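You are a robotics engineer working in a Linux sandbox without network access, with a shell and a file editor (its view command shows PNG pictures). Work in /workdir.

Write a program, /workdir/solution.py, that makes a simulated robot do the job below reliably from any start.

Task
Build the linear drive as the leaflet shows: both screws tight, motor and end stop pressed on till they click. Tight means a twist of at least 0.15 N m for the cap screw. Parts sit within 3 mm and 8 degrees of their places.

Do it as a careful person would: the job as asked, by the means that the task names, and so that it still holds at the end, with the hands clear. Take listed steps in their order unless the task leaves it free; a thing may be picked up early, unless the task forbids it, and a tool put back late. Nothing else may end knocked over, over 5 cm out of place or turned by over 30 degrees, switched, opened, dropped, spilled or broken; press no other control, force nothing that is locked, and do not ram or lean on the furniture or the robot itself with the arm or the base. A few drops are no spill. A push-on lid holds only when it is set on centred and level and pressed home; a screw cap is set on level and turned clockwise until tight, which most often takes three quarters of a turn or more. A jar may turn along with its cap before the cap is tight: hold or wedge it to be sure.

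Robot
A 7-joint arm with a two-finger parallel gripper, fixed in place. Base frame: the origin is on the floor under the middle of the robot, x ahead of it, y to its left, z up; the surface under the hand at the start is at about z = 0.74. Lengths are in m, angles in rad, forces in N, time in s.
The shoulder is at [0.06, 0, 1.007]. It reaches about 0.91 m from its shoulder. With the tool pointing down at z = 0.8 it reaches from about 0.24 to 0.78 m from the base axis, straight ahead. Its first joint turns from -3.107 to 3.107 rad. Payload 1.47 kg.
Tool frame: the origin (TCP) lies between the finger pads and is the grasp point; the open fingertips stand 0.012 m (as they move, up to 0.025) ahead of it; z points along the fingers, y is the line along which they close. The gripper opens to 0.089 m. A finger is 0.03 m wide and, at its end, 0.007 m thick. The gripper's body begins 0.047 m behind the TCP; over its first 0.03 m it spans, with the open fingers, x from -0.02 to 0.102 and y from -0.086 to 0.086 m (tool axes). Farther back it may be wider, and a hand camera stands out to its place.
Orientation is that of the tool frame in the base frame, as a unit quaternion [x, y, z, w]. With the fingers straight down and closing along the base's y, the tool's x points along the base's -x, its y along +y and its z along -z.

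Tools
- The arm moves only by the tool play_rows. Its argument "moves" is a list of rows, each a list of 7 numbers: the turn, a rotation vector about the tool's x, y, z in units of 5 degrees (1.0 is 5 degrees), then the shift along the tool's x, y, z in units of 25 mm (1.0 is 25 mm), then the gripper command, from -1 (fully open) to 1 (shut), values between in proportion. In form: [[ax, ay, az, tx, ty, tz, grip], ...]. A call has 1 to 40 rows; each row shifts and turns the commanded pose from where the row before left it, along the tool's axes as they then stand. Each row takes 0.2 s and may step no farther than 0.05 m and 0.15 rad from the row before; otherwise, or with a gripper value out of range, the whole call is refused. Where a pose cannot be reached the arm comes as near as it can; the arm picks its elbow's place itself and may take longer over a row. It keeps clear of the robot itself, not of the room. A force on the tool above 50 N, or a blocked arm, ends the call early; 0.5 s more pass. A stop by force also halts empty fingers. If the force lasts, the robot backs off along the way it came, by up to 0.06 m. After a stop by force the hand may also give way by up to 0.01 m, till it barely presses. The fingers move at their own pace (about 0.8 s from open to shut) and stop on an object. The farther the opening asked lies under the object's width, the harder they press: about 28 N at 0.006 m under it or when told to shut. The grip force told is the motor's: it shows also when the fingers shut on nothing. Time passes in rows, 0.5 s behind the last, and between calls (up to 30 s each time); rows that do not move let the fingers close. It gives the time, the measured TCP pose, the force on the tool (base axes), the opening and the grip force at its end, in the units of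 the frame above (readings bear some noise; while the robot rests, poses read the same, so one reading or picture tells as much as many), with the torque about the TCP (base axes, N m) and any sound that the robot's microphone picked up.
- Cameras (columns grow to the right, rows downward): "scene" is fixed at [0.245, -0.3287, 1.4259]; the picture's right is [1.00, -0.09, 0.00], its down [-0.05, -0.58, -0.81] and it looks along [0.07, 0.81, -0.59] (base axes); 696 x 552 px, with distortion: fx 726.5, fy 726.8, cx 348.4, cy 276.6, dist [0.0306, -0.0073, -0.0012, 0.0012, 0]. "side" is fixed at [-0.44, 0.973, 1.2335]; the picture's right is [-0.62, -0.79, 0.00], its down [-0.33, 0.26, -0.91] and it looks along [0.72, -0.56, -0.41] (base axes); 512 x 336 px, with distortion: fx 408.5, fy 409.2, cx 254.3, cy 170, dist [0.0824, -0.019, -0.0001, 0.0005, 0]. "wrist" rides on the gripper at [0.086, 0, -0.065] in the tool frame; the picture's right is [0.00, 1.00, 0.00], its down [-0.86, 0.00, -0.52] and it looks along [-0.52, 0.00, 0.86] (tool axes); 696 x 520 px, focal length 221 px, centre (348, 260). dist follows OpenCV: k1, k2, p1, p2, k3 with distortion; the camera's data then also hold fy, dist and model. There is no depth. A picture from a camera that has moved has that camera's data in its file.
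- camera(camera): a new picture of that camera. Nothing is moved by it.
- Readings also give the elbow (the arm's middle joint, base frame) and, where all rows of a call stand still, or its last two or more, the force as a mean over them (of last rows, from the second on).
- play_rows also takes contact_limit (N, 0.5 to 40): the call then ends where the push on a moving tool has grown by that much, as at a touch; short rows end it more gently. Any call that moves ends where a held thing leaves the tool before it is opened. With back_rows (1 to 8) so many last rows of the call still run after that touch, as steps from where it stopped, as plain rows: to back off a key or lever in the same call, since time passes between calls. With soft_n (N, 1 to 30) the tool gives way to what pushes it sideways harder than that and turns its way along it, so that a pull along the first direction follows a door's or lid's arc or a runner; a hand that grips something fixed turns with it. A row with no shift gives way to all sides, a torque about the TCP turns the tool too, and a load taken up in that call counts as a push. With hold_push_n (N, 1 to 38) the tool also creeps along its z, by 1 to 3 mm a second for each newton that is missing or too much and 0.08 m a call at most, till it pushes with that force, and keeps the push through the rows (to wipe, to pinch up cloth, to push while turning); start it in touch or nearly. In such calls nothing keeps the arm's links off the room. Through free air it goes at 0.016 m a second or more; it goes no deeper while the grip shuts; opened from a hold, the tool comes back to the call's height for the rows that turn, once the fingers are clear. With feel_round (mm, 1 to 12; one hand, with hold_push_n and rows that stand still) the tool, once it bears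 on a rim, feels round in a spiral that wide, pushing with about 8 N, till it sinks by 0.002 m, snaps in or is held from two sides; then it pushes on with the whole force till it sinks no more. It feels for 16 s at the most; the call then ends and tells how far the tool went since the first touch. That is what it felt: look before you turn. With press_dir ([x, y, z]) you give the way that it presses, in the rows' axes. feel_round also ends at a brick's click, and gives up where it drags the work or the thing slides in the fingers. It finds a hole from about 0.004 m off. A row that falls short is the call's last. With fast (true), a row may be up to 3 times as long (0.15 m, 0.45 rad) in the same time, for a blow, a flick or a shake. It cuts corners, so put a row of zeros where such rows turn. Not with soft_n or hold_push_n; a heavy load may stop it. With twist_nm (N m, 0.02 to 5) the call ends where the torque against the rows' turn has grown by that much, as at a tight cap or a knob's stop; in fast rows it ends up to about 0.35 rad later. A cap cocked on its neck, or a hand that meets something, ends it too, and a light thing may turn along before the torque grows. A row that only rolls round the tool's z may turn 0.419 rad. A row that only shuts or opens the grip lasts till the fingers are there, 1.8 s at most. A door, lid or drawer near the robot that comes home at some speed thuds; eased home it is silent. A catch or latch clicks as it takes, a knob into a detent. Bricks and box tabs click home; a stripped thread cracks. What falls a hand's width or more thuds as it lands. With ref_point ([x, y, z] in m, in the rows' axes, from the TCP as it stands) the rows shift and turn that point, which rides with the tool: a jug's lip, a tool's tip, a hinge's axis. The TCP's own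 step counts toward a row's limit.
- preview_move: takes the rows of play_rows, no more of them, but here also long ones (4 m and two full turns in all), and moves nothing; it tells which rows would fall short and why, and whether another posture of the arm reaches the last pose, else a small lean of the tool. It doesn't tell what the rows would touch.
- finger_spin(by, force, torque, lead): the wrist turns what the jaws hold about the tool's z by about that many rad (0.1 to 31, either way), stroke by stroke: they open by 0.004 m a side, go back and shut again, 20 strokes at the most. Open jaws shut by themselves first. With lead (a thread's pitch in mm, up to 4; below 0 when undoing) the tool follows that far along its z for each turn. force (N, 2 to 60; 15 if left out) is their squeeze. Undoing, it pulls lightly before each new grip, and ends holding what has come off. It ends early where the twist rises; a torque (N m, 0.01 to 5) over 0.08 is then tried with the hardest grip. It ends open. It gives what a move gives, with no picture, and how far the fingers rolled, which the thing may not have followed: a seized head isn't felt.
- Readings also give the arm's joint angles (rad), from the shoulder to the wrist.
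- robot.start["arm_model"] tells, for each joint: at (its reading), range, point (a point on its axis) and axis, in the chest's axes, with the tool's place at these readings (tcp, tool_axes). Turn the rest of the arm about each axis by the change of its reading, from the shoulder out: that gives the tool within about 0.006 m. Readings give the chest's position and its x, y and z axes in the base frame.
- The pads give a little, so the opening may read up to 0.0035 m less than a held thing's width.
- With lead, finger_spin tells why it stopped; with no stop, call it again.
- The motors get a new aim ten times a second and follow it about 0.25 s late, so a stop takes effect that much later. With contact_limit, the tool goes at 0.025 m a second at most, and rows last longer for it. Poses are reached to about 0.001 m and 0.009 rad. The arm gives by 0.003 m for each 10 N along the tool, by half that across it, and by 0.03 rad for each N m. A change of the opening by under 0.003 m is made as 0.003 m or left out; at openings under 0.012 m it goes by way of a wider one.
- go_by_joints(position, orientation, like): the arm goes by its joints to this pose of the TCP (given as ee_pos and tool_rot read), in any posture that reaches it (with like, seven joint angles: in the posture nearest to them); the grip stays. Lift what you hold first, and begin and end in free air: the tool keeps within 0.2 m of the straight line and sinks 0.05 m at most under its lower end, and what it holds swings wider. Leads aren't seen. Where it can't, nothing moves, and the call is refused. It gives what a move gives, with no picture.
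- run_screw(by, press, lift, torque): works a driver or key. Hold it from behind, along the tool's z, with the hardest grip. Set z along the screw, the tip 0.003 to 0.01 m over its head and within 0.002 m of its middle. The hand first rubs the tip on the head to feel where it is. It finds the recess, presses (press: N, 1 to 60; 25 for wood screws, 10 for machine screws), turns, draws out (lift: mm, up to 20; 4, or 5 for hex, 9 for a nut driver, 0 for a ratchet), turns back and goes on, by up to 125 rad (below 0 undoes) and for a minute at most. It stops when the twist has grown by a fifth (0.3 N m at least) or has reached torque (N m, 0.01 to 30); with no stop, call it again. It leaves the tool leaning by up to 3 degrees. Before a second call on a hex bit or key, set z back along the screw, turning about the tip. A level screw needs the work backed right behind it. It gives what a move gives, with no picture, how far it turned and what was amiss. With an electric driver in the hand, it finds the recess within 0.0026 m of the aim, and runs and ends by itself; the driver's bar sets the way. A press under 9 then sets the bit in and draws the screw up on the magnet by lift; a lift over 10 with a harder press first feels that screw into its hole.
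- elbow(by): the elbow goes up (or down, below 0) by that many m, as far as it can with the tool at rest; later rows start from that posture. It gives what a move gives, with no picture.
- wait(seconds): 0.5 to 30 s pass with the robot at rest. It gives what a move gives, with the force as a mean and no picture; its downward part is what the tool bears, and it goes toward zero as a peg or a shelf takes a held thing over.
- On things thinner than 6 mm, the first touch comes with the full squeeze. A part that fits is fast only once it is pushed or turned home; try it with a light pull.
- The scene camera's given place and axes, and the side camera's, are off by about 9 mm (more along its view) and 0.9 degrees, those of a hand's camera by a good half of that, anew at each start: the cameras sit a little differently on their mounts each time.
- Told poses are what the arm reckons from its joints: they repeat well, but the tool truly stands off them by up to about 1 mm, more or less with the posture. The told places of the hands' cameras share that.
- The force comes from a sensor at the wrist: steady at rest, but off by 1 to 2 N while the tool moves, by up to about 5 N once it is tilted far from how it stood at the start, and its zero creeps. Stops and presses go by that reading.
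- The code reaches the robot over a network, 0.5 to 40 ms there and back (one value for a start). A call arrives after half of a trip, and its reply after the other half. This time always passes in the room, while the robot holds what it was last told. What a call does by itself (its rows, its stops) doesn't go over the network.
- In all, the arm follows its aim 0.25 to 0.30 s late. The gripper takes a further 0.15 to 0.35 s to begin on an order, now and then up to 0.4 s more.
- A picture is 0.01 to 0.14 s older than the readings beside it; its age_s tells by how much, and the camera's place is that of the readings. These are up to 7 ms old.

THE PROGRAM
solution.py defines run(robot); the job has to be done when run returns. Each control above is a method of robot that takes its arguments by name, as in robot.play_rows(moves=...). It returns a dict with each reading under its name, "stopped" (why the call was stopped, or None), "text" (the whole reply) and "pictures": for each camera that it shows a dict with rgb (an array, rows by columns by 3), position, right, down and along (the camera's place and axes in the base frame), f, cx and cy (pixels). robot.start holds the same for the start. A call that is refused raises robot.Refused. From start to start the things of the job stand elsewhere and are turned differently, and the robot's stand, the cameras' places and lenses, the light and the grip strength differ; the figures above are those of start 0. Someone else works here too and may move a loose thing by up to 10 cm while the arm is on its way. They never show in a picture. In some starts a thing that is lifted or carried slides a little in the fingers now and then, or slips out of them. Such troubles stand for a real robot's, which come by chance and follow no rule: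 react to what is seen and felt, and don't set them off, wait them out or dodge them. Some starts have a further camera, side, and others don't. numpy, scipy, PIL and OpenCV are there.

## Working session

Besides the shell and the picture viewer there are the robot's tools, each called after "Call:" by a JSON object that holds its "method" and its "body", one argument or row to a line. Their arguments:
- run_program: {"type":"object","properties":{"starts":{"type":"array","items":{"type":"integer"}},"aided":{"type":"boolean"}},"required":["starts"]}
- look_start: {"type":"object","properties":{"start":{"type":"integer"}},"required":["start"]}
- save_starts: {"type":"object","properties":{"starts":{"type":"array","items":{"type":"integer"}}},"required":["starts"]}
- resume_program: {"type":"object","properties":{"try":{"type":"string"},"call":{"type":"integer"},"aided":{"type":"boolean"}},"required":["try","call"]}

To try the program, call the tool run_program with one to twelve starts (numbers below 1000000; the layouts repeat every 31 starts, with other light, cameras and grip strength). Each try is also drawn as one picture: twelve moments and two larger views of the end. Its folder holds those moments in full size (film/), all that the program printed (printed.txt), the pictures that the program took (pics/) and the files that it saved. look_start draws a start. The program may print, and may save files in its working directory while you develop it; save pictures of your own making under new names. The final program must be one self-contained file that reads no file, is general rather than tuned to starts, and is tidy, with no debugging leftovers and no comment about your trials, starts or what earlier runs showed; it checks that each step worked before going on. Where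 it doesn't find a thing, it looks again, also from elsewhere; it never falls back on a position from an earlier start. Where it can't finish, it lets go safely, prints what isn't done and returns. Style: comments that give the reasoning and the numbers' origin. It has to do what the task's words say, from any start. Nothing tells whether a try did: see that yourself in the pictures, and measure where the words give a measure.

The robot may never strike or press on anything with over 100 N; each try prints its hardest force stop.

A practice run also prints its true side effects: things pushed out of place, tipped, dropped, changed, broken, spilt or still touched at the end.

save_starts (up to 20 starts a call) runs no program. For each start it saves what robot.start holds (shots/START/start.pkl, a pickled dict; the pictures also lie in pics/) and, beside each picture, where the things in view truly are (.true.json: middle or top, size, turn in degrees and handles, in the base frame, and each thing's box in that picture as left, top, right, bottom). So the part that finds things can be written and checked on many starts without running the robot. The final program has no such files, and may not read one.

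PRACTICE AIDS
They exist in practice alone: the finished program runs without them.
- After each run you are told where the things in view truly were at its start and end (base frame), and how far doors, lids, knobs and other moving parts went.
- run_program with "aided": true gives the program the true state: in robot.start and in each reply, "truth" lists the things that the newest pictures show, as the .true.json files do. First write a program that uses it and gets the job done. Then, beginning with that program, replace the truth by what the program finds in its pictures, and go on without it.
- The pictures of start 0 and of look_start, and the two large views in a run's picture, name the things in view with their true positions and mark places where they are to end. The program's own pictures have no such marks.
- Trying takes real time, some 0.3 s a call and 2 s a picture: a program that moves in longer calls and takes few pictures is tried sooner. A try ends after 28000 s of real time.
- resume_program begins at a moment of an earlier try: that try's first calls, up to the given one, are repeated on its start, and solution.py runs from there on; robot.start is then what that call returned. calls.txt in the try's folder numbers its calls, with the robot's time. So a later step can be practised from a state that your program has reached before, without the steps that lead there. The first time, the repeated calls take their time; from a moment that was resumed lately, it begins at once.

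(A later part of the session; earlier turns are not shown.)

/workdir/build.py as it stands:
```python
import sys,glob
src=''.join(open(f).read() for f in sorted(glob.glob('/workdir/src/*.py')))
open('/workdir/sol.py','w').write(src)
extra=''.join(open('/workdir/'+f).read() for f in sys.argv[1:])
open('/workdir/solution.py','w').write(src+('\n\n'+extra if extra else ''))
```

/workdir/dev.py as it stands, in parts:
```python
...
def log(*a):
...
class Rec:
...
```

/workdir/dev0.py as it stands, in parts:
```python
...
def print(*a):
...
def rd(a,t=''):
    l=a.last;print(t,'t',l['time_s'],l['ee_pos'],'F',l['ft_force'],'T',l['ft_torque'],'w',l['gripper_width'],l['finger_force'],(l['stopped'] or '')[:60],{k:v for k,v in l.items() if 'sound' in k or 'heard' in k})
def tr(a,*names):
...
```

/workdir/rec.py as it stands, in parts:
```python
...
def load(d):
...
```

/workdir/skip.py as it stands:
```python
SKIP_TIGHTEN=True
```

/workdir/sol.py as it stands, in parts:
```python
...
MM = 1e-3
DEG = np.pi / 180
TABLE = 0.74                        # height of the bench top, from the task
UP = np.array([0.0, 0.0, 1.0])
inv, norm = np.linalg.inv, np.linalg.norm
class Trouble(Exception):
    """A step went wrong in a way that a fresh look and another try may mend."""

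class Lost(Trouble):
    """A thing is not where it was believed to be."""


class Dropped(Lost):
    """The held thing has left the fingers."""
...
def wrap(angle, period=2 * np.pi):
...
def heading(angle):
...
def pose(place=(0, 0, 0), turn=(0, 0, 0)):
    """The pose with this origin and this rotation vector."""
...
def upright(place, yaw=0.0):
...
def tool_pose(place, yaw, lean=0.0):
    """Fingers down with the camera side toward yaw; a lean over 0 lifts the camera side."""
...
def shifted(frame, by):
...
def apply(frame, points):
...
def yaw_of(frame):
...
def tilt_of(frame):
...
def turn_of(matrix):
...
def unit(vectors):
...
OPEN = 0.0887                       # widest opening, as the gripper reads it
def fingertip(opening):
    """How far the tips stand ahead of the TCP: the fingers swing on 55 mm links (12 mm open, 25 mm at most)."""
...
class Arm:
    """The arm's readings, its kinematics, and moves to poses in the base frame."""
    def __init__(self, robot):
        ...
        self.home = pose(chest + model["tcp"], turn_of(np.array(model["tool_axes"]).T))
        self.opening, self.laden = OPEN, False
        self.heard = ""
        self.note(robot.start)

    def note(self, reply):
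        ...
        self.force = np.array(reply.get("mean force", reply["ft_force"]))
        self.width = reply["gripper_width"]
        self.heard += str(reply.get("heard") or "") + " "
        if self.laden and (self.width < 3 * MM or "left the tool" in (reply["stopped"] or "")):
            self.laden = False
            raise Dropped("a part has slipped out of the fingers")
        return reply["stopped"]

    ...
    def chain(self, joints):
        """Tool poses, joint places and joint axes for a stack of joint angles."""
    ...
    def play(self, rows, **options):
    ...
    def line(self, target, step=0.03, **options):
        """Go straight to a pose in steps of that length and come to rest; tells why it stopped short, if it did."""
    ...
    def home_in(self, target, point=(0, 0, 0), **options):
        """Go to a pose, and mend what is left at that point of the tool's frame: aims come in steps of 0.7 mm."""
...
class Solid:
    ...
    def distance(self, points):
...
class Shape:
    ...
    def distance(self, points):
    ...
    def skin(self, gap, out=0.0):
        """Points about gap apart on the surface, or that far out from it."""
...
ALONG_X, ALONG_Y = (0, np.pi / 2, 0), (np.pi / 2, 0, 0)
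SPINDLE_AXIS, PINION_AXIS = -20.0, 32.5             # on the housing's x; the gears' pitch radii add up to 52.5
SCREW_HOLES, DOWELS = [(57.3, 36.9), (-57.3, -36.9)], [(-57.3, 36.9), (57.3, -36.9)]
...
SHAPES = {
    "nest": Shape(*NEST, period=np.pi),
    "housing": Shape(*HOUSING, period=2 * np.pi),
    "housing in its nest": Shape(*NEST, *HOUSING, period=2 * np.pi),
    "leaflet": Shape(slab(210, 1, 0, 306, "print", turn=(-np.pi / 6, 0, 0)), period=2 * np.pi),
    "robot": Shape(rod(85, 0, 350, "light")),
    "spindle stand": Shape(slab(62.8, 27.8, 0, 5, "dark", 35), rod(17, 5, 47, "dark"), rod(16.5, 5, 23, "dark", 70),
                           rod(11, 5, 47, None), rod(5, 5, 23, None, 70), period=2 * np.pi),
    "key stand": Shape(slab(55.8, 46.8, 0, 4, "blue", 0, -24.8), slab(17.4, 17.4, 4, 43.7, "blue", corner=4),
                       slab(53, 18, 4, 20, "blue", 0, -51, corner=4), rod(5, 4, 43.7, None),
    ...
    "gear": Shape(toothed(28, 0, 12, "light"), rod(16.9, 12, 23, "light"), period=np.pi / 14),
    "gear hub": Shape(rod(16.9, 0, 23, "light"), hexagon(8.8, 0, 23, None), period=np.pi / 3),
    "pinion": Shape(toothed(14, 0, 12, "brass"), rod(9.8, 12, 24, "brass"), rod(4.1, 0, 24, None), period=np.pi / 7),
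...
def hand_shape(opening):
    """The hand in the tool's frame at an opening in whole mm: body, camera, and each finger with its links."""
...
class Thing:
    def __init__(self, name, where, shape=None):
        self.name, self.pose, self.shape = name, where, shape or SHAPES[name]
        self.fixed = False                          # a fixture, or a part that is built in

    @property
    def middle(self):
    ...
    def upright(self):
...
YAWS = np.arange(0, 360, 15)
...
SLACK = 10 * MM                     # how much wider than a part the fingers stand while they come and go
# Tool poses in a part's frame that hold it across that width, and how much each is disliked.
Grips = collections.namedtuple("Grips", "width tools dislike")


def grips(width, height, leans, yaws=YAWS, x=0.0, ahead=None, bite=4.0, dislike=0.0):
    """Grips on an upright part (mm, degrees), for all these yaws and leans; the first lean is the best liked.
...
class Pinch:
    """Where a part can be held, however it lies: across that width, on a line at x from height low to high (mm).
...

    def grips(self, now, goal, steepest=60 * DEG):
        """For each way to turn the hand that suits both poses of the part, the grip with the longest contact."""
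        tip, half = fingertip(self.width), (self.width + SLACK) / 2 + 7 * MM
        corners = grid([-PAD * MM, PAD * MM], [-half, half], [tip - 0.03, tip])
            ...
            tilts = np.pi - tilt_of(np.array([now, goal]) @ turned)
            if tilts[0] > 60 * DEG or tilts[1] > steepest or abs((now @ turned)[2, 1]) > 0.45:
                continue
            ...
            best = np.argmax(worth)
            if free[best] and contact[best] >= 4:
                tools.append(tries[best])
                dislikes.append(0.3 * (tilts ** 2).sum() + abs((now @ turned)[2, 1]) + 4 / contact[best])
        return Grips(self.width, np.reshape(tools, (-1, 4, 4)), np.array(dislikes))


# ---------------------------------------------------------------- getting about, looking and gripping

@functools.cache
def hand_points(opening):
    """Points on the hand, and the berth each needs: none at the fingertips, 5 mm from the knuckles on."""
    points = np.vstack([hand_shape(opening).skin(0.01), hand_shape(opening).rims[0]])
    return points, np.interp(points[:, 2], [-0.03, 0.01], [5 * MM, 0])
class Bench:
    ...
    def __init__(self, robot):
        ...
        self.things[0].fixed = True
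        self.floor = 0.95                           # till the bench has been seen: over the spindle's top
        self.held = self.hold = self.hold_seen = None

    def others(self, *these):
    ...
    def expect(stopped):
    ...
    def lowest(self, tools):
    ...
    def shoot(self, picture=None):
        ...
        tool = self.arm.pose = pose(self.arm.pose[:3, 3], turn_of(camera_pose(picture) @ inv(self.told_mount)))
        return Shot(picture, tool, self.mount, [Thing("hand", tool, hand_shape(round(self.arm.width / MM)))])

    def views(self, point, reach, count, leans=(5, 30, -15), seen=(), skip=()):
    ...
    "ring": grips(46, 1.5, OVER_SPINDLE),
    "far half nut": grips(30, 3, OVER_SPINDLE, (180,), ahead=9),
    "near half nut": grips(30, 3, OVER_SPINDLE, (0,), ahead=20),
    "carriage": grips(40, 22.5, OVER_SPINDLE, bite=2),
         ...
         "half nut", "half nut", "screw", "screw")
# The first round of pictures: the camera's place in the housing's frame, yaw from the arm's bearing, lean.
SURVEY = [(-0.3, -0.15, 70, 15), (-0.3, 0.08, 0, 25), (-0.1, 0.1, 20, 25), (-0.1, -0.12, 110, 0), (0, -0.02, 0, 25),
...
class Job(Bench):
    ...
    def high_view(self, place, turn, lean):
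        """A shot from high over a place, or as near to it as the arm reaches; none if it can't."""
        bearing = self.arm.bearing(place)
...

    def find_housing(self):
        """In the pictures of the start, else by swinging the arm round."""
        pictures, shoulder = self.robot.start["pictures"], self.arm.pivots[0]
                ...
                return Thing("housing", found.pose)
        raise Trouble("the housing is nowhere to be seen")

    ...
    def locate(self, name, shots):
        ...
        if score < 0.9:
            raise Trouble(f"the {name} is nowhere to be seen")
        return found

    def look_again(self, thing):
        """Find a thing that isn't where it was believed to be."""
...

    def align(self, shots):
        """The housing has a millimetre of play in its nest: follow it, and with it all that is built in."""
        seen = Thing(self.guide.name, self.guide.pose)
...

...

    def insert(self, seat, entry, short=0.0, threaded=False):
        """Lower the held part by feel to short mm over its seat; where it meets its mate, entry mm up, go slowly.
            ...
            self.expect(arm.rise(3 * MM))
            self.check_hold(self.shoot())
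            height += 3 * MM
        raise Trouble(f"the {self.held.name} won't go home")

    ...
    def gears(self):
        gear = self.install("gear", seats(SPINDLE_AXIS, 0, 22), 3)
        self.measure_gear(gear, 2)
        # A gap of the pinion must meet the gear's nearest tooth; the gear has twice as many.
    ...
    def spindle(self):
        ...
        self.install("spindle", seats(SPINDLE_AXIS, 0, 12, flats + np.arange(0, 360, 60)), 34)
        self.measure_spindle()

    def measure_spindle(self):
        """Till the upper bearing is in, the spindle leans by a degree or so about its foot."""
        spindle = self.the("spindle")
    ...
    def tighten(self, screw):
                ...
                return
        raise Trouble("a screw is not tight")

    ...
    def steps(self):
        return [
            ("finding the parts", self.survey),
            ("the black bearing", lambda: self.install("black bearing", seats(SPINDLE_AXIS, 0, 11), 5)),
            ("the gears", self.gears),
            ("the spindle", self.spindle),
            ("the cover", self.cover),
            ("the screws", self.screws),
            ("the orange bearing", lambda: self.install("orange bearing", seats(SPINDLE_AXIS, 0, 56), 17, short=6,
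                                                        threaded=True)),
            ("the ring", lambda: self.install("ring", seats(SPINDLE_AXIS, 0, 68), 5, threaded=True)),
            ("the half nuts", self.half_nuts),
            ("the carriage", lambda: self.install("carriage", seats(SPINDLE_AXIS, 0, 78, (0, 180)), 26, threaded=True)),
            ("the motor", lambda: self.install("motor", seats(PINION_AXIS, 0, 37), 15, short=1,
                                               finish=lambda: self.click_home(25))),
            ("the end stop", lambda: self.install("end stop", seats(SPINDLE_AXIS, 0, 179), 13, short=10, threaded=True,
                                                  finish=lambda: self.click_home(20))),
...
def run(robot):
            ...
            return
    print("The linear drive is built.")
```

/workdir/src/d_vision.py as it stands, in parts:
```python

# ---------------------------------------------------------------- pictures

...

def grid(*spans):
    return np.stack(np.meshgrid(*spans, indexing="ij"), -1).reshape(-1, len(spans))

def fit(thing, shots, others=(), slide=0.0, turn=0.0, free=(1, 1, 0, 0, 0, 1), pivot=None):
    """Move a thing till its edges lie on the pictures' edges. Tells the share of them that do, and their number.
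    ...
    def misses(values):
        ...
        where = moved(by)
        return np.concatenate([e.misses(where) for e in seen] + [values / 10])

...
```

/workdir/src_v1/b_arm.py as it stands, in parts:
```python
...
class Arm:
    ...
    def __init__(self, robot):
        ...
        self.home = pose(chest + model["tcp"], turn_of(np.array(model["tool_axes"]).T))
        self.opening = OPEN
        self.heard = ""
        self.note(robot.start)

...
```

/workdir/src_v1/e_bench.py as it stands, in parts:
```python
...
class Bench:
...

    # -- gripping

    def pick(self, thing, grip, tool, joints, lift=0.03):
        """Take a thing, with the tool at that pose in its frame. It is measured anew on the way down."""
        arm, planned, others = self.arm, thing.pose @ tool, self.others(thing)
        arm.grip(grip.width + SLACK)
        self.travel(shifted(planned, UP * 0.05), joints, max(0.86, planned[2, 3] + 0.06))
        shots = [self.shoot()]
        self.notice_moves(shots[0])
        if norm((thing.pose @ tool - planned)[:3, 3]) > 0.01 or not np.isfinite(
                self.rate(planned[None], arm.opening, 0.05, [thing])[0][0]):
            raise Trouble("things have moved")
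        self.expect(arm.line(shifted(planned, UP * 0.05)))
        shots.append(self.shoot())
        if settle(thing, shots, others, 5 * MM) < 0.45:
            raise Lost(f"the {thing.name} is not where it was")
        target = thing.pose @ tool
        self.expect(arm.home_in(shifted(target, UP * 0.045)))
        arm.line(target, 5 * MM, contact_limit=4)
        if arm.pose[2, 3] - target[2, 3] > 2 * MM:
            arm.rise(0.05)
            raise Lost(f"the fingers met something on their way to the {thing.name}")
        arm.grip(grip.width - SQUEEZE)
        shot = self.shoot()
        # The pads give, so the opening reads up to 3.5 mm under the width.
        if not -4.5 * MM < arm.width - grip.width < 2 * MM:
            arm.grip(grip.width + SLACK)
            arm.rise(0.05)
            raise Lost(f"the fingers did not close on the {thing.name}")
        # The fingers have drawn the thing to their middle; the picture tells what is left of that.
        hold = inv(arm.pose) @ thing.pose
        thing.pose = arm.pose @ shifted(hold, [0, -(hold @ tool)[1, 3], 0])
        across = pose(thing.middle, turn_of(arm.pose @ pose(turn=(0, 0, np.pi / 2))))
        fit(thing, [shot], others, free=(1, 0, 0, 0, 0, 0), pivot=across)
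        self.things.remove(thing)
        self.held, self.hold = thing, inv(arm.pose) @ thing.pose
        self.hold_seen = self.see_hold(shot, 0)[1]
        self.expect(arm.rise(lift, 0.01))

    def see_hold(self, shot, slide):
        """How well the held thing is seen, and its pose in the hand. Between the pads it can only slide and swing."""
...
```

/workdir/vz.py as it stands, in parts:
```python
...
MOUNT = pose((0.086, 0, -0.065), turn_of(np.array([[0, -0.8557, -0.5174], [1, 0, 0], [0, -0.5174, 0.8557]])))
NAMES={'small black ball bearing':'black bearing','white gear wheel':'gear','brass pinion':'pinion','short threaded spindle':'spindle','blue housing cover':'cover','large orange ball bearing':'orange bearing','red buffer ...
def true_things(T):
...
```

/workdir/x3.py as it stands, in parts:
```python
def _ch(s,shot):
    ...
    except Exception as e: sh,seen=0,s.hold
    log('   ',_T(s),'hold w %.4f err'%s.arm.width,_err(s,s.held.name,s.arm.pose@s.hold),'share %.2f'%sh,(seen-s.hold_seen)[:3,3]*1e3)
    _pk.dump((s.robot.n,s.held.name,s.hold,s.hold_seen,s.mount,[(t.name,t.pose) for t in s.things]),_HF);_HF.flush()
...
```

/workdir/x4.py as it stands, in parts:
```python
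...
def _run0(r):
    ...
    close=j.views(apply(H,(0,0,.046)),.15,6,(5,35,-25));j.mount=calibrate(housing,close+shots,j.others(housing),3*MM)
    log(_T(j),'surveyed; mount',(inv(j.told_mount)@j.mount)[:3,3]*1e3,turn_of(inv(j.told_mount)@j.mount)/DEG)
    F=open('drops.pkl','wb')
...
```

```bash
cd /workdir; cat >> src/d_vision.py <<'E'


def follow(name, hold, shot, others, slide):
    """How well a thing is seen in the hand, and its pose there; it may have slid that far from hold.

    Between the pads it can only slide in their plane and swing. One picture hardly shows a slide along the line of
    sight, so staying put is preferred, and next to that a slide downward.
    """
    thing, tool = Thing(name, shot.carrier @ hold), shot.carrier
    pivot = tool @ pose(turn=(np.pi / 2, 0, 0))                 # its z runs from pad to pad
    down = unit(-pivot[2, :2])
    lever = norm(apply(hold, np.vstack(thing.shape.hulls)), axis=1).max()
    edges = Edges(shot, thing, others)
    if len(edges.points) < 10:
        return 0.0, hold
    if slide:
        span = np.linspace(-slide, slide, 2 * round(slide / (0.5 * MM)) + 1)
        by = grid(span, span, [0], [0], [0], span[::2] / max(lever, 0.04))
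        fallen = np.maximum(by[:, :2] @ down, 0)
        doubt = 5 * fallen + 18 * norm(by[:, :2] - fallen[:, None] * down, axis=1) + 10 * abs(by[:, 5]) * lever
        poses = pivot @ pose(by[:, :3], by[:, 3:]) @ inv(pivot) @ thing.pose
        scores = np.concatenate([edges.scores(some) for some in np.array_split(poses, 20)]) / len(edges.points)
        thing.pose = poses[np.argmax(scores - doubt)]
    return fit(thing, [shot], others, pivot=pivot, stiff=1.0)[0], inv(tool) @ thing.pose
E
python - <<'E'
s=open('/workdir/src/d_vision.py').read()
s=s.replace("free=(1, 1, 0, 0, 0, 1), pivot=None):","free=(1, 1, 0, 0, 0, 1), pivot=None, stiff=0.1):").replace("for e in seen] + [values / 10])","for e in seen] + [values * stiff])")
open('/workdir/src/d_vision.py','w').write(s)
E
cat > t13.py <<'E'
from vz import *
import sys
rng=np.random.default_rng(0);R={}
for d in sys.argv[1:]:
    F=open(f'runs/{d}/holds.pkl','rb');H=[]
    try:
        while 1: H.append(pickle.load(F))
    except EOFError: pass
    cams=[l['n'] for l in rec.load(d) if l['name']=='camera'];ref=None;last=None
    for n,name,hold,seen,mount,th in H:
        K=[Thing(a,b) for a,b in th];n=max(c for c in cams if c<=n)
        if name=='half nut' and 0: continue
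        if last is None or not np.allclose(last,hold):
            k=max(c for c in cams if c<n);s0=run_shots(d,k,k,mount)[0];sh0,ref=follow(name,hold,s0,K,0);last=hold
        s=run_shots(d,n,n,mount)[0];C=np.vstack(SHAPES[name].hulls)
        dev=lambda a,b:norm(apply(a,C)-apply(b,C),axis=1).max()*1e3
        sh,now=follow(name,ref,s,K,8*MM);g=-s.carrier[2,:3]*[1,0,1]
        out=[sh0,sh,dev(now,ref)]
        for v in (g*.003,g*.006,np.array([0,0,.004])):
            out.append(dev(follow(name,shifted(ref,-v),s,K,8*MM)[1],now))
        R.setdefault(name,[]).append(out)
        if out[2]>1.5: print(d,n,name,np.round(out,2),((now-ref)[:3,3]*1e3).round(1))
for k,v in R.items():
    v=np.array(v);print('%-15s'%k,len(v),'min share',v[:,:2].min(0).round(2),'null med %.1f'%np.median(v[:,2]),'slide misses',(v[:,3:]>1.5).sum(0))
E
python build.py; (python t13.py 023_start{9,17,3,5,16} > a.txt 2>&1) & python t13.py 023_start{18,19} > b.txt 2>&1; wait; cat a.txt b.txt
```

```text
023_start9 185 spindle [0.71 0.6  2.69 0.48 0.44 0.45] [-1.7  0.   2. ]
023_start9 190 spindle [0.71 0.68 1.87 0.01 0.07 0.  ] [-1.3  0.   1.3]
023_start9 226 cover [0.73 0.64 8.7  0.02 0.03 0.05] [ 0.4 -0.   2.7]
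023_start9 250 screw [0.57 0.64 4.51 0.5  0.37 1.34] [-3.9 -0.   2.1]
023_start9 255 screw [0.57 0.71 7.04 0.15 0.17 0.37] [-5.3 -0.   4.5]
023_start9 315 key [0.57 0.55 1.9  0.06 0.09 0.  ] [-1.7  0.   0.8]
023_start9 320 key [0.57 0.56 4.52 8.55 8.55 8.53] [-4.2  0.   1.7]
023_start9 348 orange bearing [0.67 0.75 2.04 0.1  0.02 0.11] [-1.4  0.   1.4]
023_start9 353 orange bearing [0.67 0.83 1.81 0.04 0.04 0.  ] [-1.2  0.   1.4]
023_start9 574 end stop [ 0.23  0.48 11.64  0.36 10.1   7.62] [-8.4  0.   6.9]
023_start9 579 end stop [0.23 0.5  2.55 0.05 3.83 3.66] [ 0.7  0.  -0.4]
023_start17 174 spindle [0.59 0.66 1.72 0.02 0.03 0.  ] [-1.7  0.   0.2]
023_start17 179 spindle [0.59 0.65 1.75 0.05 0.02 0.03] [-1.7  0.   0.3]
023_start17 264 screw [0.48 0.64 4.68 0.22 0.76 0.29] [-4.2  0.   1.5]
023_start17 269 screw [0.48 0.68 5.22 0.38 2.4  2.31] [-4.5  0.   2.1]
023_start17 325 key [0.52 0.53 1.68 0.05 0.07 0.  ] [-0.2  0.   1.7]
023_start17 330 key [0.52 0.58 2.09 7.8  8.1  8.05] [-0.7 -0.   1.9]
023_start17 359 orange bearing [0.55 0.68 4.2  0.04 0.15 0.21] [-3.   0.   2.7]
023_start17 465 half nut [0.73 0.86 2.35 0.04 0.04 0.02] [-0.9  0.   1.6]
023_start17 573 end stop [ 0.2   0.54  6.3   0.11 18.19  0.18] [-3.3 -0.   2.5]
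023_start17 578 end stop [0.2  0.44 4.22 7.36 6.74 7.33] [-1.9 -0.   1. ]
023_start3 169 spindle [0.61 0.66 2.08 0.03 0.03 0.  ] [-1.2 -0.   1.7]
023_start3 200 spindle [0.61 0.62 1.88 0.04 0.03 0.06] [-1.7  0.   0.7]
023_start3 206 spindle [0.61 0.68 2.07 0.02 0.02 0.  ] [-0.8  0.   1.2]
023_start3 248 spindle [0.61 0.53 1.82 0.55 0.02 0.  ] [ 0.5 -0.   1.7]
023_start3 255 spindle [0.61 0.66 1.77 0.86 0.75 0.76] [ 1.8  0.  -0.2]
023_start3 262 spindle [0.61 0.69 2.08 2.58 2.86 2.56] [0.1 0.  2.1]
023_start5 74 black bearing [0.59 0.59 1.57 0.01 0.04 0.05] [-0.9  0.   0.6]
023_start16 237 cover [0.71 0.68 2.06 0.01 0.01 0.01] [ 0.2 -0.   0.6]
023_start16 242 cover [0.71 0.71 2.55 0.02 0.02 0.  ] [-0.1  0.   0.5]
023_start16 280 screw [0.71 0.73 2.66 0.02 0.04 0.  ] [1.9 0.  1.5]
023_start16 287 screw [0.71 0.89 2.37 0.04 0.74 0.01] [2.3 0.  0.3]
023_start16 292 screw [0.71 0.84 4.17 0.04 0.02 0.  ] [ 4.1  0.  -0.2]
023_start16 299 screw [0.71 0.88 2.53 0.02 0.04 0.  ] [2.2 0.  0.8]
023_start16 304 screw [0.71 0.86 2.18 0.41 0.42 0.42] [1.8 0.  1. ]
023_start16 308 screw [0.71 0.82 2.92 0.12 1.32 1.34] [ 2.9  0.  -0.2]
023_start16 315 screw [0.71 0.82 1.96 0.02 0.01 0.  ] [1.4 0.  1.1]
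023_start16 319 screw [0.71 0.82 3.11 0.21 0.31 0.21] [2.7 0.  1.3]
023_start16 326 screw [0.71 0.89 2.08 0.09 0.12 0.  ] [2.  0.  0.1]
023_start16 340 screw [0.71 0.83 3.27 0.5  0.74 0.4 ] [3.1 0.  0.4]
023_start16 344 screw [0.71 0.77 2.99 0.02 0.6  0.6 ] [ 2.8 -0.   0.6]
023_start16 351 screw [0.71 0.88 2.   0.01 0.26 0.  ] [ 1.  -0.   1.1]
black bearing   12 min share [0.58 0.57] null med 1.0 slide misses [0 0 0]
gear            10 min share [0.79 0.84] null med 0.1 slide misses [0 0 0]
pinion          11 min share [0.53 0.46] null med 0.3 slide misses [0 0 0]
spindle         21 min share [0.59 0.53] null med 1.3 slide misses [1 2 2]
cover           7 min share [0.63 0.6 ] null med 1.4 slide misses [0 0 0]
screw           23 min share [0.48 0.47] null med 2.4 slide misses [0 1 1]
key             4 min share [0.52 0.53] null med 2.0 slide misses [2 2 2]
orange bearing  4 min share [0.55 0.62] null med 1.9 slide misses [1 1 1]
ring            4 min share [0.72 0.7 ] null med 0.2 slide misses [1 1 2]
half nut        8 min share [0.73 0.62] null med 0.5 slide misses [0 0 0]
carriage        4 min share [0.67 0.65] null med 0.3 slide misses [0 0 0]
motor           9 min share [0.71 0.57] null med 0.5 slide misses [0 1 1]
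end stop        4 min share [0.2  0.44] null med 5.3 slide misses [1 4 3]
023_start18 67 black bearing [0.59 0.68 1.67 0.69 0.72 0.73] [-1.1  0.   0.9]
023_start18 357 cover [0.73 0.72 1.8  0.01 0.01 0.02] [-0.1  0.  -0.8]
023_start18 416 screw [0.84 0.64 2.26 1.81 2.51 0.32] [ 1.7 -0.   1.4]
023_start18 442 key [0.58 0.49 1.8  8.03 8.09 8.01] [-1.6 -0.   0.7]
023_start18 447 key [0.58 0.54 1.58 0.01 0.04 0.06] [-1.1  0.   1.1]
023_start18 544 half nut [0.   0.8  2.56 0.08 0.02 0.26] [-1.2 -0.   1.8]
023_start19 78 black bearing [0.61 0.2  2.54 0.03 0.08 0.01] [ 0.1 -0.   2. ]
023_start19 90 black bearing [0.61 0.64 7.81 3.05 8.87 4.73] [1.  0.  7.1]
023_start19 96 black bearing [ 0.61  0.39  8.67 17.35 16.93 17.29] [1.1 0.  8. ]
023_start19 103 black bearing [0.61 0.59 7.87 3.59 8.59 5.06] [ 1.  -0.   7.2]
023_start19 110 black bearing [0.61 0.5  9.18 0.75 0.7  0.8 ] [ 8.8  0.  -0.5]
023_start19 117 black bearing [ 0.61  0.55  8.77  3.75 10.1   5.28] [1.9 0.  7.9]
023_start19 124 black bearing [0.61 0.52 8.49 5.29 9.37 7.2 ] [ 0.9 -0.   7.9]
023_start19 131 black bearing [ 0.61  0.38 12.46  4.55  8.76  5.82] [6.1 0.  7.8]
023_start19 135 black bearing [ 0.61  0.52  8.86  5.54 11.02  7.88] [ 2.6 -0.   8.3]
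023_start19 142 black bearing [0.61 0.59 7.82 3.23 3.59 4.69] [1. 0. 7.]
023_start19 146 black bearing [ 0.61  0.4  11.41  4.6   7.95  5.91] [ 4.6 -0.   7.6]
023_start19 150 black bearing [0.61 0.64 9.57 4.85 8.86 7.17] [4.3 0.  7.9]
023_start19 157 black bearing [ 0.61  0.54 23.26 28.81 31.24 25.61] [-9.7 -0.  19.4]
black bearing   17 min share [0.59 0.2 ] null med 8.5 slide misses [11 11 11]
gear            2 min share [0.81 0.86] null med 0.0 slide misses [0 0 0]
pinion          2 min share [0.7  0.79] null med 0.1 slide misses [0 0 0]
spindle         2 min share [0.59 0.63] null med 1.2 slide misses [0 0 0]
cover           6 min share [0.61 0.66] null med 0.6 slide misses [0 0 0]
screw           4 min share [0.71 0.64] null med 0.6 slide misses [1 1 1]
key             2 min share [0.58 0.49] null med 1.7 slide misses [1 1 1]
orange bearing  2 min share [0.66 0.68] null med 1.0 slide misses [0 0 0]
ring            2 min share [0.78 0.73] null med 0.1 slide misses [0 0 0]
half nut        1 min share [0.  0.8] null med 2.6 slide misses [0 0 0]
```

```bash
cd /workdir; python - <<'E'
s=open('/workdir/src/d_vision.py').read()
a=s.index('def follow(')
s=s[:a]+'''def follow(name, hold, shot, others, slide):
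    """How well a thing is seen in the hand, and its pose there, which was hold but may have slid that far.

    One picture hardly shows a move along the line of sight. So only what its weight can do to the thing is allowed
    for, sliding down between the pads and swinging, and staying put is preferred.
    """
    thing, across = Thing(name, shot.carrier @ hold), shot.carrier[:3, 1]
    up = unit(UP - across * across[2])
    pivot = pose(shot.carrier[:3, 3], turn_of(np.c_[up, np.cross(across, up), across]))
    edges = Edges(shot, thing, others)
    if len(edges.points) < 10:
        return 0.0, hold
    if slide:
        lever = max(norm(apply(hold, np.vstack(thing.shape.hulls)), axis=1).max(), 0.04)
        span = np.linspace(-slide, slide, 2 * round(slide / (0.25 * MM)) + 1)
        by = grid(span, [0], [0], [0], [0], span[::2] / lever)
        doubt = np.maximum(-6 * by[:, 0], 15 * by[:, 0]) + 10 * abs(by[:, 5]) * lever
        poses = pivot @ pose(by[:, :3], by[:, 3:]) @ inv(pivot) @ thing.pose
        thing.pose = poses[np.argmax(edges.scores(poses) / len(edges.points) - doubt)]
    share, _ = fit(thing, [shot], others, free=(1, not slide, 0, 0, 0, 1), pivot=pivot, stiff=1.0)
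    return share, inv(shot.carrier) @ thing.pose
'''
open('/workdir/src/d_vision.py','w').write(s)
s=open('/workdir/t13.py').read()
s=s.replace("        if out[2]>1.5: print(","        if d=='023_start9' and name in('screw','end stop','key','orange bearing','spindle') and len(R[name])<3: I.append(np.vstack([overlay(q,[Thing(name,q.carrier@h)],K,size=150) for q,h in ((s0,ref),(s,now))]));cv2.imwrite('v/a.png',np.hstack(I))\n        if out[2]>1.5 and d!='023_start19': print(").replace("R={}","R={};I=[]")
open('/workdir/t13.py','w').write(s)
E
python build.py; (python t13.py 023_start{9,17,3,5,16} > a.txt 2>&1) & python t13.py 023_start18 > b.txt 2>&1; wait; cat a.txt b.txt
```

```text
023_start9 70 black bearing [0.6  0.67 1.73 0.08 0.05 0.03] [-1.2  0.   0.5]
023_start9 185 spindle [0.71 0.6  1.82 0.01 0.01 0.03] [-1.5  0.   0.9]
023_start9 190 spindle [0.71 0.69 1.81 2.66 2.65 0.05] [-1.3  0.   1.2]
023_start9 226 cover [0.74 0.44 2.04 0.1  0.02 0.06] [ 0.2 -0.   1.6]
023_start9 250 screw [0.6  0.66 4.25 0.21 0.45 1.3 ] [-3.6 -0.   2. ]
023_start9 255 screw [0.6  0.66 4.06 0.19 0.4  1.38] [-3.5 -0.   1.8]
023_start9 315 key [0.59 0.51 1.5  0.   0.   0.1 ] [-1.5  0.   0.4]
023_start9 320 key [0.59 0.46 3.83 8.17 7.74 8.07] [-3.6 -0.   1.2]
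023_start17 70 black bearing [0.59 0.59 2.41 0.57 0.43 0.68] [-1.6  0.   0.9]
023_start17 174 spindle [0.59 0.64 1.64 0.03 0.05 0.05] [-1.6  0.  -0. ]
023_start17 179 spindle [0.59 0.65 1.67 0.02 0.04 0.03] [-1.7 -0.   0. ]
023_start17 264 screw [0.47 0.64 4.86 0.35 0.68 0.44] [-4.4  0.   1.7]
023_start17 269 screw [0.47 0.67 5.12 0.48 0.86 0.53] [-4.5 -0.   2. ]
023_start17 325 key [0.52 0.54 1.67 0.02 0.02 0.04] [-0.2 -0.   1.6]
023_start17 330 key [0.52 0.58 1.97 7.7  7.62 7.48] [-0.6 -0.   1.8]
023_start17 578 end stop [0.2  0.39 6.19 0.48 0.91 0.58] [ 3.7 -0.  -3.4]
023_start3 200 spindle [0.61 0.62 1.74 0.03 0.07 0.02] [-1.7  0.   0.2]
023_start3 248 spindle [0.61 0.5  2.13 0.01 0.01 0.03] [ 0.5 -0.   2.1]
023_start3 269 spindle [0.61 0.67 1.93 2.29 2.3  0.87] [ 0.2 -0.   1.9]
023_start16 237 cover [0.71 0.61 1.93 0.06 0.12 0.11] [ 0.6 -0.   0.3]
023_start16 242 cover [0.71 0.61 2.   0.07 0.14 0.11] [0.5 0.  0.6]
023_start16 280 screw [0.67 0.75 4.98 0.77 0.76 0.76] [ 4.7  0.  -1.1]
023_start16 287 screw [0.67 0.84 2.34 0.15 0.16 0.2 ] [ 2.2  0.  -0.4]
023_start16 292 screw [0.67 0.84 4.24 0.08 0.13 0.06] [ 4.2  0.  -0.3]
023_start16 299 screw [0.67 0.91 3.47 0.09 0.09 0.06] [ 3.3  0.  -0.7]
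023_start16 308 screw [0.67 0.86 3.   0.27 0.55 0.37] [ 3.   0.  -0.2]
023_start16 319 screw [0.67 0.86 2.87 0.1  0.5  0.48] [2.5 0.  1.2]
023_start16 326 screw [0.67 0.86 3.6  0.04 0.11 0.31] [ 3.2  0.  -1.2]
023_start16 340 screw [0.67 0.75 4.05 0.27 0.34 0.3 ] [ 3.5 -0.  -1.7]
023_start16 344 screw [0.67 0.75 6.11 0.06 0.32 0.03] [ 5.6  0.  -1.9]
black bearing   12 min share [0.57 0.55] null med 0.8 slide misses [0 0 0]
gear            10 min share [0.79 0.84] null med 0.0 slide misses [0 0 0]
pinion          11 min share [0.53 0.46] null med 0.1 slide misses [0 0 0]
spindle         21 min share [0.59 0.5 ] null med 1.1 slide misses [2 2 0]
cover           7 min share [0.62 0.44] null med 1.1 slide misses [0 0 1]
screw           23 min share [0.47 0.45] null med 2.9 slide misses [0 0 0]
key             4 min share [0.52 0.46] null med 1.8 slide misses [2 2 2]
orange bearing  4 min share [0.55 0.58] null med 0.6 slide misses [1 1 4]
ring            4 min share [0.72 0.7 ] null med 0.1 slide misses [1 1 4]
half nut        8 min share [0.73 0.62] null med 0.3 slide misses [0 0 8]
carriage        4 min share [0.67 0.63] null med 0.2 slide misses [0 0 4]
motor           9 min share [0.71 0.57] null med 0.4 slide misses [0 0 0]
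end stop        4 min share [0.2  0.22] null med 0.7 slide misses [2 3 2]
023_start18 357 cover [0.73 0.71 1.73 0.07 0.17 0.08] [-0.4 -0.  -0.5]
023_start18 416 screw [0.84 0.47 1.6  2.37 1.94 2.33] [ 1.5 -0.   0.4]
023_start18 447 key [0.58 0.52 1.61 0.   0.   0.09] [-1.1  0.   1.1]
black bearing   2 min share [0.59 0.61] null med 0.4 slide misses [0 0 0]
gear            2 min share [0.81 0.85] null med 0.0 slide misses [0 0 1]
pinion          2 min share [0.7 0.8] null med 0.1 slide misses [0 0 0]
spindle         2 min share [0.6 0.6] null med 1.2 slide misses [0 0 0]
cover           6 min share [0.61 0.65] null med 0.8 slide misses [0 0 1]
screw           4 min share [0.73 0.47] null med 0.5 slide misses [1 1 2]
key             2 min share [0.58 0.52] null med 1.6 slide misses [1 1 1]
orange bearing  2 min share [0.66 0.77] null med 0.2 slide misses [0 0 2]
ring            2 min share [0.78 0.77] null med 0.2 slide misses [0 0 2]
half nut        1 min share [0.   0.75] null med 0.9 slide misses [0 0 1]
```

View /workdir/v/a.png

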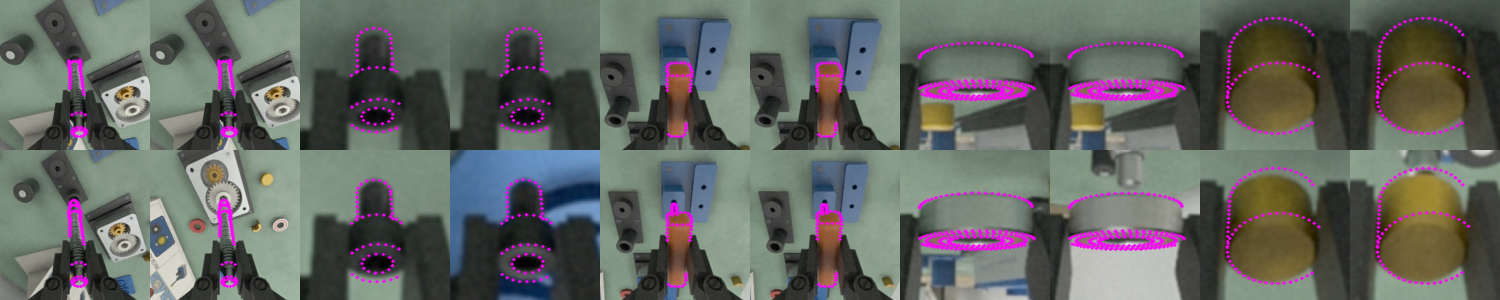

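```bash
cd /workdir; python - <<'E'
s=open('/workdir/src/d_vision.py').read()
a=s.index('def follow(')
s=s[:a].rstrip()+'\n'
s=s.replace(", pivot=None, stiff=0.1):",", pivot=None):").replace("[values * stiff])","[values / 10])")
a=s.index('def grid(')
s=s[:a]+'''class Likeness(Edges):
    """The edges of a held thing just where the hand's camera showed them, so that errors of the shape cancel."""

    def __init__(self, shot, thing, others):
        super().__init__(shot, thing, others)
        if len(self.points):
            self.measure(thing.pose, 2.5)
            back, clear = inv(thing.pose) @ shot.camera, self.weights > 0.1
            depth = apply(inv(back), self.points)[:, 2:]
            self.points = apply(back, np.c_[(self.found - shot.centre) / shot.focal * depth, depth])[clear]
            self.normals = self.normals[clear]

    def follow(self, hold, shot):
        """The thing's pose in the hand now, if it has clearly slid or swung from hold by up to 1 cm; else hold.

        One picture hardly shows a move along the line of sight, so only what weight can do is allowed for.
        """
        if len(self.points) < 10:
            return hold
        self.shot, across = shot, shot.carrier[:3, 1]
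        up = unit(UP - across * across[2])
        pivot = pose(shot.carrier[:3, 3], turn_of(np.c_[up, np.cross(across, up), across]))
        lever = max(norm(apply(hold, self.points), axis=1).max(), 0.04)
        by = grid(np.arange(-40, 21) * MM / 4, [0], [0], [0], [0], np.arange(-20, 21) * MM / 2 / lever)
        poses = pivot @ pose(by[:, :3], by[:, 3:]) @ inv(pivot) @ shot.carrier @ hold
        far = abs(by[:, 0]) + abs(by[:, 5]) * lever
        scores = self.scores(poses) / len(self.points) - 6 * far - 4 * abs(by[:, 5]) * lever
        return inv(shot.carrier) @ poses[scores.argmax()] if scores.max() > scores[far < 0.6 * MM].max() + 0.05 else hold


'''+s[a:]
open('/workdir/src/d_vision.py','w').write(s)
E
cat > t13.py <<'E'
from vz import *
import sys
R={}
for d in sys.argv[1:]:
    F=open(f'runs/{d}/holds.pkl','rb');H=[]
    try:
        while 1: H.append(pickle.load(F))
    except EOFError: pass
    cams=[l['n'] for l in rec.load(d) if l['name']=='camera'];last=None
    for n,name,hold,seen,mount,th in H:
        K=[Thing(a,b) for a,b in th];n=max(c for c in cams if c<=n)
        if last is None or not np.allclose(last,hold):
            k=max(c for c in cams if c<n);s0=run_shots(d,k,k,mount)[0];L=Likeness(s0,Thing(name,s0.carrier@hold),K);last=hold
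        s=run_shots(d,n,n,mount)[0];C=np.vstack(SHAPES[name].hulls)
        dev=lambda a,b:norm(apply(a,C)-apply(b,C),axis=1).max()*1e3
        now=L.follow(hold,s);g=-s.carrier[2,:3]*[1,0,1]
        out=[len(L.points),dev(now,hold)]
        for v in (g*.002,g*.003,g*.006):
            out.append(dev(L.follow(shifted(hold,-v),s),now))
        R.setdefault(name,[]).append(out)
        if out[1]>.5: print(d,n,name,np.round(out,1),((now-hold)[:3,3]*1e3).round(1),(turn_of(now@inv(hold))/DEG).round(1))
for k,v in R.items():
    v=np.array(v);print('%-15s'%k,len(v),'min n',v[:,0].min(),'slide misses',(v[:,2:]>1.2).sum(0))
E
python build.py; (python t13.py 023_start{9,17,3,5,16} > a.txt 2>&1) & python t13.py 023_start18 > b.txt 2>&1; wait; cat a.txt b.txt
```

```text
023_start16 237 cover [286.    1.7   0.4   0.    0.1] [ 0.5 -0.   0.3] [-0.  1. -0.]
023_start16 242 cover [286.    1.7   0.    0.    0.1] [0.5 0.  0.3] [0. 1. 0.]
023_start16 271 screw [48.   1.5  0.   0.   0. ] [-0.   0.   1.5] [-0.  0. -0.]
023_start16 280 screw [48.   1.6  0.   0.3  0.3] [-0.5  0.   1.5] [-0.  -0.7 -0. ]
023_start16 292 screw [48.   1.8  0.   0.   0. ] [-0.   0.   1.7] [-0. -0. -0.]
023_start16 304 screw [48.  1.  0.  0.  0.] [-0.  0.  1.] [-0. -0. -0.]
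023_start16 308 screw [48.   2.5  0.3  0.3  0.6] [2.5 0.  0. ] [-0.   3.5  0. ]
023_start16 315 screw [48.   1.3  0.   0.   0. ] [-0.   0.   1.2] [ 0. -0. -0.]
023_start16 319 screw [48.   2.5  0.   0.   0. ] [-0.   0.   2.5] [-0. -0.  0.]
black bearing   12 min n 163.0 slide misses [1 1 0]
gear            10 min n 160.0 slide misses [0 0 0]
pinion          11 min n 80.0 slide misses [0 0 0]
spindle         21 min n 68.0 slide misses [8 7 8]
cover           7 min n 245.0 slide misses [1 1 1]
screw           23 min n 48.0 slide misses [3 3 3]
key             4 min n 29.0 slide misses [2 0 0]
orange bearing  4 min n 191.0 slide misses [0 0 0]
ring            4 min n 110.0 slide misses [0 0 0]
half nut        8 min n 66.0 slide misses [0 0 0]
carriage        4 min n 117.0 slide misses [0 0 0]
motor           9 min n 90.0 slide misses [0 0 0]
end stop        4 min n 54.0 slide misses [0 0 0]
023_start18 416 screw [42.   3.1  1.   2.2  1.7] [ 3.  -0.  -0.3] [-0.   3.2  0. ]
black bearing   2 min n 177.0 slide misses [0 0 0]
gear            2 min n 156.0 slide misses [0 0 0]
pinion          2 min n 101.0 slide misses [0 0 0]
spindle         2 min n 68.0 slide misses [0 0 0]
cover           6 min n 277.0 slide misses [1 1 1]
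screw           4 min n 42.0 slide misses [1 1 1]
key             2 min n 33.0 slide misses [0 0 0]
orange bearing  2 min n 183.0 slide misses [0 0 0]
ring            2 min n 110.0 slide misses [0 0 0]
half nut        1 min n 0.0 slide misses [1 1 1]
```

```bash
cd /workdir; python - <<'E'
s=open('src/d_vision.py').read()
s=s.replace("pivot = pose(shot.carrier[:3, 3], turn_of(np.c_[up","pivot = pose(apply(shot.carrier, (0, 0, 0.015)), turn_of(np.c_[up")
open('src/d_vision.py','w').write(s)

s=open('src/a_base.py').read()
a=s.index('class Lost(');b=s.index('# ------')
s=s[:a]+'''class Stuck(Exception):
    """The job can't be finished."""


'''+s[b:]
open('src/a_base.py','w').write(s)

s=open('src/b_arm.py').read()
s=s.replace("self.opening, self.laden = OPEN, False\n","self.opening = OPEN\n        self.laden = 0.0                            # the width of what the fingers hold\n")
s=s.replace('''(self.width < 3 * MM or "left the tool" in (reply["stopped"] or "")):
            self.laden = False
            raise Dropped(''','''(self.width < self.laden - 4 * MM or "left the tool" in (reply["stopped"] or "")):
            self.laden = 0.0
            raise Trouble(''')
open('src/b_arm.py','w').write(s)

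s=open('src/c_shapes.py').read()
s=s.replace('''        self.fixed = False                          # a fixture, or a part that is built in
''','''        self.fixed = False                          # a fixture, or a part that is built in
        self.checked = False                        # it has been looked at from near by since it was last touched
''')
open('src/c_shapes.py','w').write(s)

s=open('src/e_bench.py').read()
s=s.replace('''Grips = collections.namedtuple("Grips", "width tools dislike")
''','''Grips = collections.namedtuple("Grips", "width tools dislike")
# One of them with the number of the place that the part is taken to, and the joint angles at both ends.
Way = collections.namedtuple("Way", "cost width tool place take put")
''')
s=s.replace('''    def grips(self, now, goal, steepest=60 * DEG):
        """For each way to turn the hand that suits both poses of the part, the grip with the longest contact."""
''','''    def grips(self, thing, goal):
        """For each way to turn the hand that suits the thing now and at its goal, the grip with the longest contact."""
        now = thing.pose
''')
s=s.replace("if tilts[0] > 60 * DEG or tilts[1] > steepest or abs(","if tilts.max() > 62 * DEG or abs(")
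s=s.replace("            if free[best] and contact[best] >= 4:\n","            if free[best] and contact[best] >= 4 and self.unhindered(thing, tries[best], goal):\n")
s=s.replace('''np.array(dislikes))
''','''np.array(dislikes))

    def unhindered(self, thing, tool, goal):
        """Whether the hand gets past the part itself as it comes down on it, closes, and leaves it at its goal."""
        points = thing.shape.skin(thing.shape.width / 12)
        passing = [points - up * height for up in (thing.pose[2, :3], goal[2, :3]) for height in (0.01, 0.025, 0.045)]
        return all(distance([Thing("hand", tool, hand_shape(round(opening / MM)))], spots, MM).min() > 0
                   for opening, spots in ((self.width + 3 * MM, points), (self.width + SLACK, np.vstack(passing))))
''')
s=s.replace('''        self.held = self.hold = self.hold_seen = None
''','''        self.top = None                             # the bench top's outline
        self.held = self.hold = self.likeness = None        # the thing in the hand, its pose there, and its look
        self.strayed = []                           # things that are not where they were believed to be
''')
s=s.replace('''        return Shot(picture, tool, self.mount, [Thing("hand", tool, hand_shape(round(self.arm.width / MM)))])
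''','''        shot = Shot(picture, tool, self.mount, [Thing("hand", tool, hand_shape(round(self.arm.width / MM)))])
        for thing in self.others(*self.strayed):    # bare bench where a thing stood: someone has moved it
            if not thing.fixed and norm(thing.middle - shot.camera[:3, 3]) < 0.4:
                spots = apply(thing.pose, thing.shape.skin(thing.shape.width / 8, -MM))
                if (shot.look_up(spots) == 0).mean() > 0.6:
                    self.strayed.append(thing)
        return shot

    def lose(self, thing, why):
        if thing not in self.strayed:
            self.strayed.append(thing)
        raise Trouble(why)
''')
s+='''
    # -- gripping

    def pick(self, thing, way):
        """Take a thing that way and lift it clear. It is measured anew on the way down."""
        arm, others = self.arm, self.others(thing)
        arm.grip(way.width + SLACK)
        self.travel(shifted(thing.pose @ way.tool, UP * 0.05), way.take)
        seen = Thing(thing.name, thing.pose)
        share = settle(seen, [self.shoot()], others, 5 * MM)
        if self.strayed:
            raise Trouble(f"the {self.strayed[0].name} has been moved")
        if share > 0.45:
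            thing.pose = seen.pose
        elif not thing.checked:
            self.lose(thing, f"the {thing.name} is not where it was")
        target, thing.checked = thing.pose @ way.tool, False
        self.expect(arm.home_in(shifted(target, UP * 0.045)))
        arm.line(target, 5 * MM, contact_limit=4)
        if arm.pose[2, 3] - target[2, 3] > 2 * MM:
            arm.rise(0.05)
            self.lose(thing, f"the fingers met something on their way to the {thing.name}")
        arm.grip(0)
        if not -4.5 * MM < arm.width - way.width < 3 * MM:      # the pads give by up to 3.5 mm
            arm.grip(way.width + SLACK)
            arm.rise(0.05)
            self.lose(thing, f"the fingers did not close on the {thing.name}")
        # The fingers have drawn the thing to their middle; the picture tells what is left of that.
        self.things.remove(thing)
        shot, hold = self.shoot(), inv(arm.pose) @ thing.pose
        thing.pose = arm.pose @ shifted(hold, [0, -(hold @ way.tool)[1, 3], 0])
        across = pose(thing.middle, turn_of(arm.pose @ pose(turn=(0, 0, np.pi / 2))))
        fit(thing, [shot], others, free=(1, 0, 0, 0, 0, 0), pivot=across)
        self.held, self.hold, self.likeness = thing, inv(arm.pose) @ thing.pose, Likeness(shot, thing, others)
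        self.opening, arm.laden = way.width + SLACK, arm.width
        points = apply(thing.pose, thing.shape.skin(thing.shape.width / 8))
        lift = next((h for h in np.arange(0.02, 0.2, 0.01) if distance(others, points + UP * h, 0.01).min() > 6 * MM), 0)
        self.expect(arm.rise(lift, 0.01))

    def check_hold(self):
        """Take a shot, and follow the held thing if it has slid."""
        shot = self.shoot()
        self.hold = self.likeness.follow(self.hold, shot)
        return shot

    def let_go(self):
        thing, self.held, self.arm.laden = self.held, None, 0.0
        thing.pose = self.arm.pose @ self.hold
        self.things.append(thing)
        self.arm.grip(self.opening)
        return thing
'''
s=s.replace("        self.strayed = []    ","        self.opening = OPEN                         # how far the fingers open to let go of it\n        self.strayed = []    ")
open('src/e_bench.py','w').write(s)
E
cat > src/f_work.py <<'E'


# ---------------------------------------------------------------- fetching parts, and mending mishaps

# Where parts can be held to move them out of a tight spot or to set them upright again.
PINCHES = {
    "black bearing": [Pinch(35, 0, 11)],
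    "gear": [Pinch(33.8, 12, 23, (12.5, np.inf)), Pinch(74, 0, 12)],
    "pinion": [Pinch(19.6, 12, 24, (12.5, np.inf)), Pinch(39, 0, 12)],
    "spindle": [Pinch(16, 74, 86, (62, np.inf)), Pinch(16, 110, 150, (62, np.inf))],    # its weight acts at 80
    "cover": [Pinch(51.4, 5, 15, (5.5, np.inf), x=SPINDLE_AXIS), Pinch(44.6, 5, 11, (5.5, np.inf), x=PINION_AXIS)],
    "screw": [Pinch(13, 13, 21)],
    "key": [Pinch(18, 89, 107, yaws=(0, 180)), Pinch(72.6, 92, 104, yaws=(90, 270)), Pinch(6.8, 55, 80, (45, 88))],
    "orange bearing": [Pinch(42, 0, 12)],
    "ring": [Pinch(46, 0, 10)],
    "half nut": [Pinch(30, 0, 24, yaws=(0, 180), x=1.5), Pinch(14.9, 0, 24, yaws=(90, 270), x=7.5)],
    "carriage": [Pinch(40, 0, 33), Pinch(40, 22, 33, (21.7, np.inf)), Pinch(55, 13, 21, yaws=(0, 180))],
    "motor": [Pinch(37.2, 32, 60, (25, np.inf))],
    "end stop": [Pinch(26, 0, 18)],
}
# Parts that would topple on the bench go into a socket: its stand, x, floor and depth in mm.
SOCKETS = {"spindle": ("spindle stand", 0, 5, 42), "key": ("key stand", 0, 4, 40), "motor": ("spindle stand", 70, 7.5, 16)}
SQUAT = ("black bearing", "orange bearing", "ring", "gear", "pinion", "end stop")      # these drop flat from 30 degrees
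# A round of pictures: the camera's place in the housing's frame, yaw from the arm's bearing, lean.
ROUND = [(-0.3, -0.15, 70, 15), (-0.3, 0.08, 0, 25), (-0.1, 0.1, 20, 25), (-0.1, -0.12, 110, 0), (0, -0.02, 0, 25),
         (0.1, -0.12, -110, 0), (0.1, 0.1, -20, 25), (0.3, 0.08, 0, 25), (0.3, -0.15, -70, 15), (0, -0.17, 0, 30)]
# What is tried when a part catches: two rings of offsets, and turns to either side.
NUDGES = [np.zeros(3)] + [r * MM * heading(a) for r, n in ((0.9, 5), (1.8, 7)) for a in np.arange(n) * 4 * np.pi / n + r]
TWISTS = [0, 1, -1, 2, -2, 3, -3, 4, -4, 5, 0.5, -0.5, 1.5]


class Seat:
    """Where a part may go: places in the frame of a base thing, and how it gets in, in mm, degrees and N.

    It comes down from rise over them, meets its mate at entry, and goes on with at most that push till it is short
    of them. A part with teeth or flats is turned in steps of twist if it catches. A threaded one passes the spindle.
    """

    def __init__(self, base, places, entry, rise=0, short=0, push=5, twist=0, threaded=False):
        self.base, self.places, self.push, self.twist, self.threaded = base, places, push, twist * DEG, threaded
        self.entry, self.rise, self.short = entry * MM, max(rise, entry + 12) * MM, short * MM
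        self.slack = max(2.7 * MM, self.entry / 4.5)            # how well feel tells the height of a seated part

    @property
    def goals(self):
        return self.base.pose @ self.places

    def holds(self, thing):
        """Whether a thing sits here."""
        off = inv(self.goals) @ thing.pose
        turned = abs(yaw_of(off)).min() if thing.shape.period > 1 else 0
        return (norm(off[0, :2, 3]) < 4.5 * MM and abs(off[0, 2, 3]) < 2.5 * MM and tilt_of(off[0]) < 6 * DEG
                and turned < 7 * DEG)


class Work(Bench):
    """Finds parts, takes them to their seats, and puts right what goes wrong on the way."""

    def __init__(self, robot):
        super().__init__(robot)
        self.housing = self.guide = None            # the guide is what the assembly's place is read from
        self.built = []
        self.hints = []                             # poses that the thing in the hand may drop into
        self.failed = []                            # tool poses of grips that led to nothing

    def the(self, name):
        return next(thing for thing in self.things if thing.name == name)

    def add(self, thing, fixed=False):
        thing.fixed = fixed
        self.things.append(thing)
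        return thing

    def persist(self, attempt, count=12):
        """Call attempt till it gives something, each time with an empty hand and all things where they are known."""
        reason, self.failed = "nothing helped", []
        for _ in range(count):
            try:
                if self.arm.laden:
                    self.put_aside()
                elif self.held:                     # it has slipped, and the fingers may have shut on the spindle
                    self.strayed.insert(0, self.let_go())
                while self.strayed:
                    self.look_again(self.strayed[0])
                if result := attempt():
                    return result
            except Trouble as trouble:
                print(f"Trying again: {trouble}.")
                reason = trouble
        raise Stuck(reason)

    # -- finding parts

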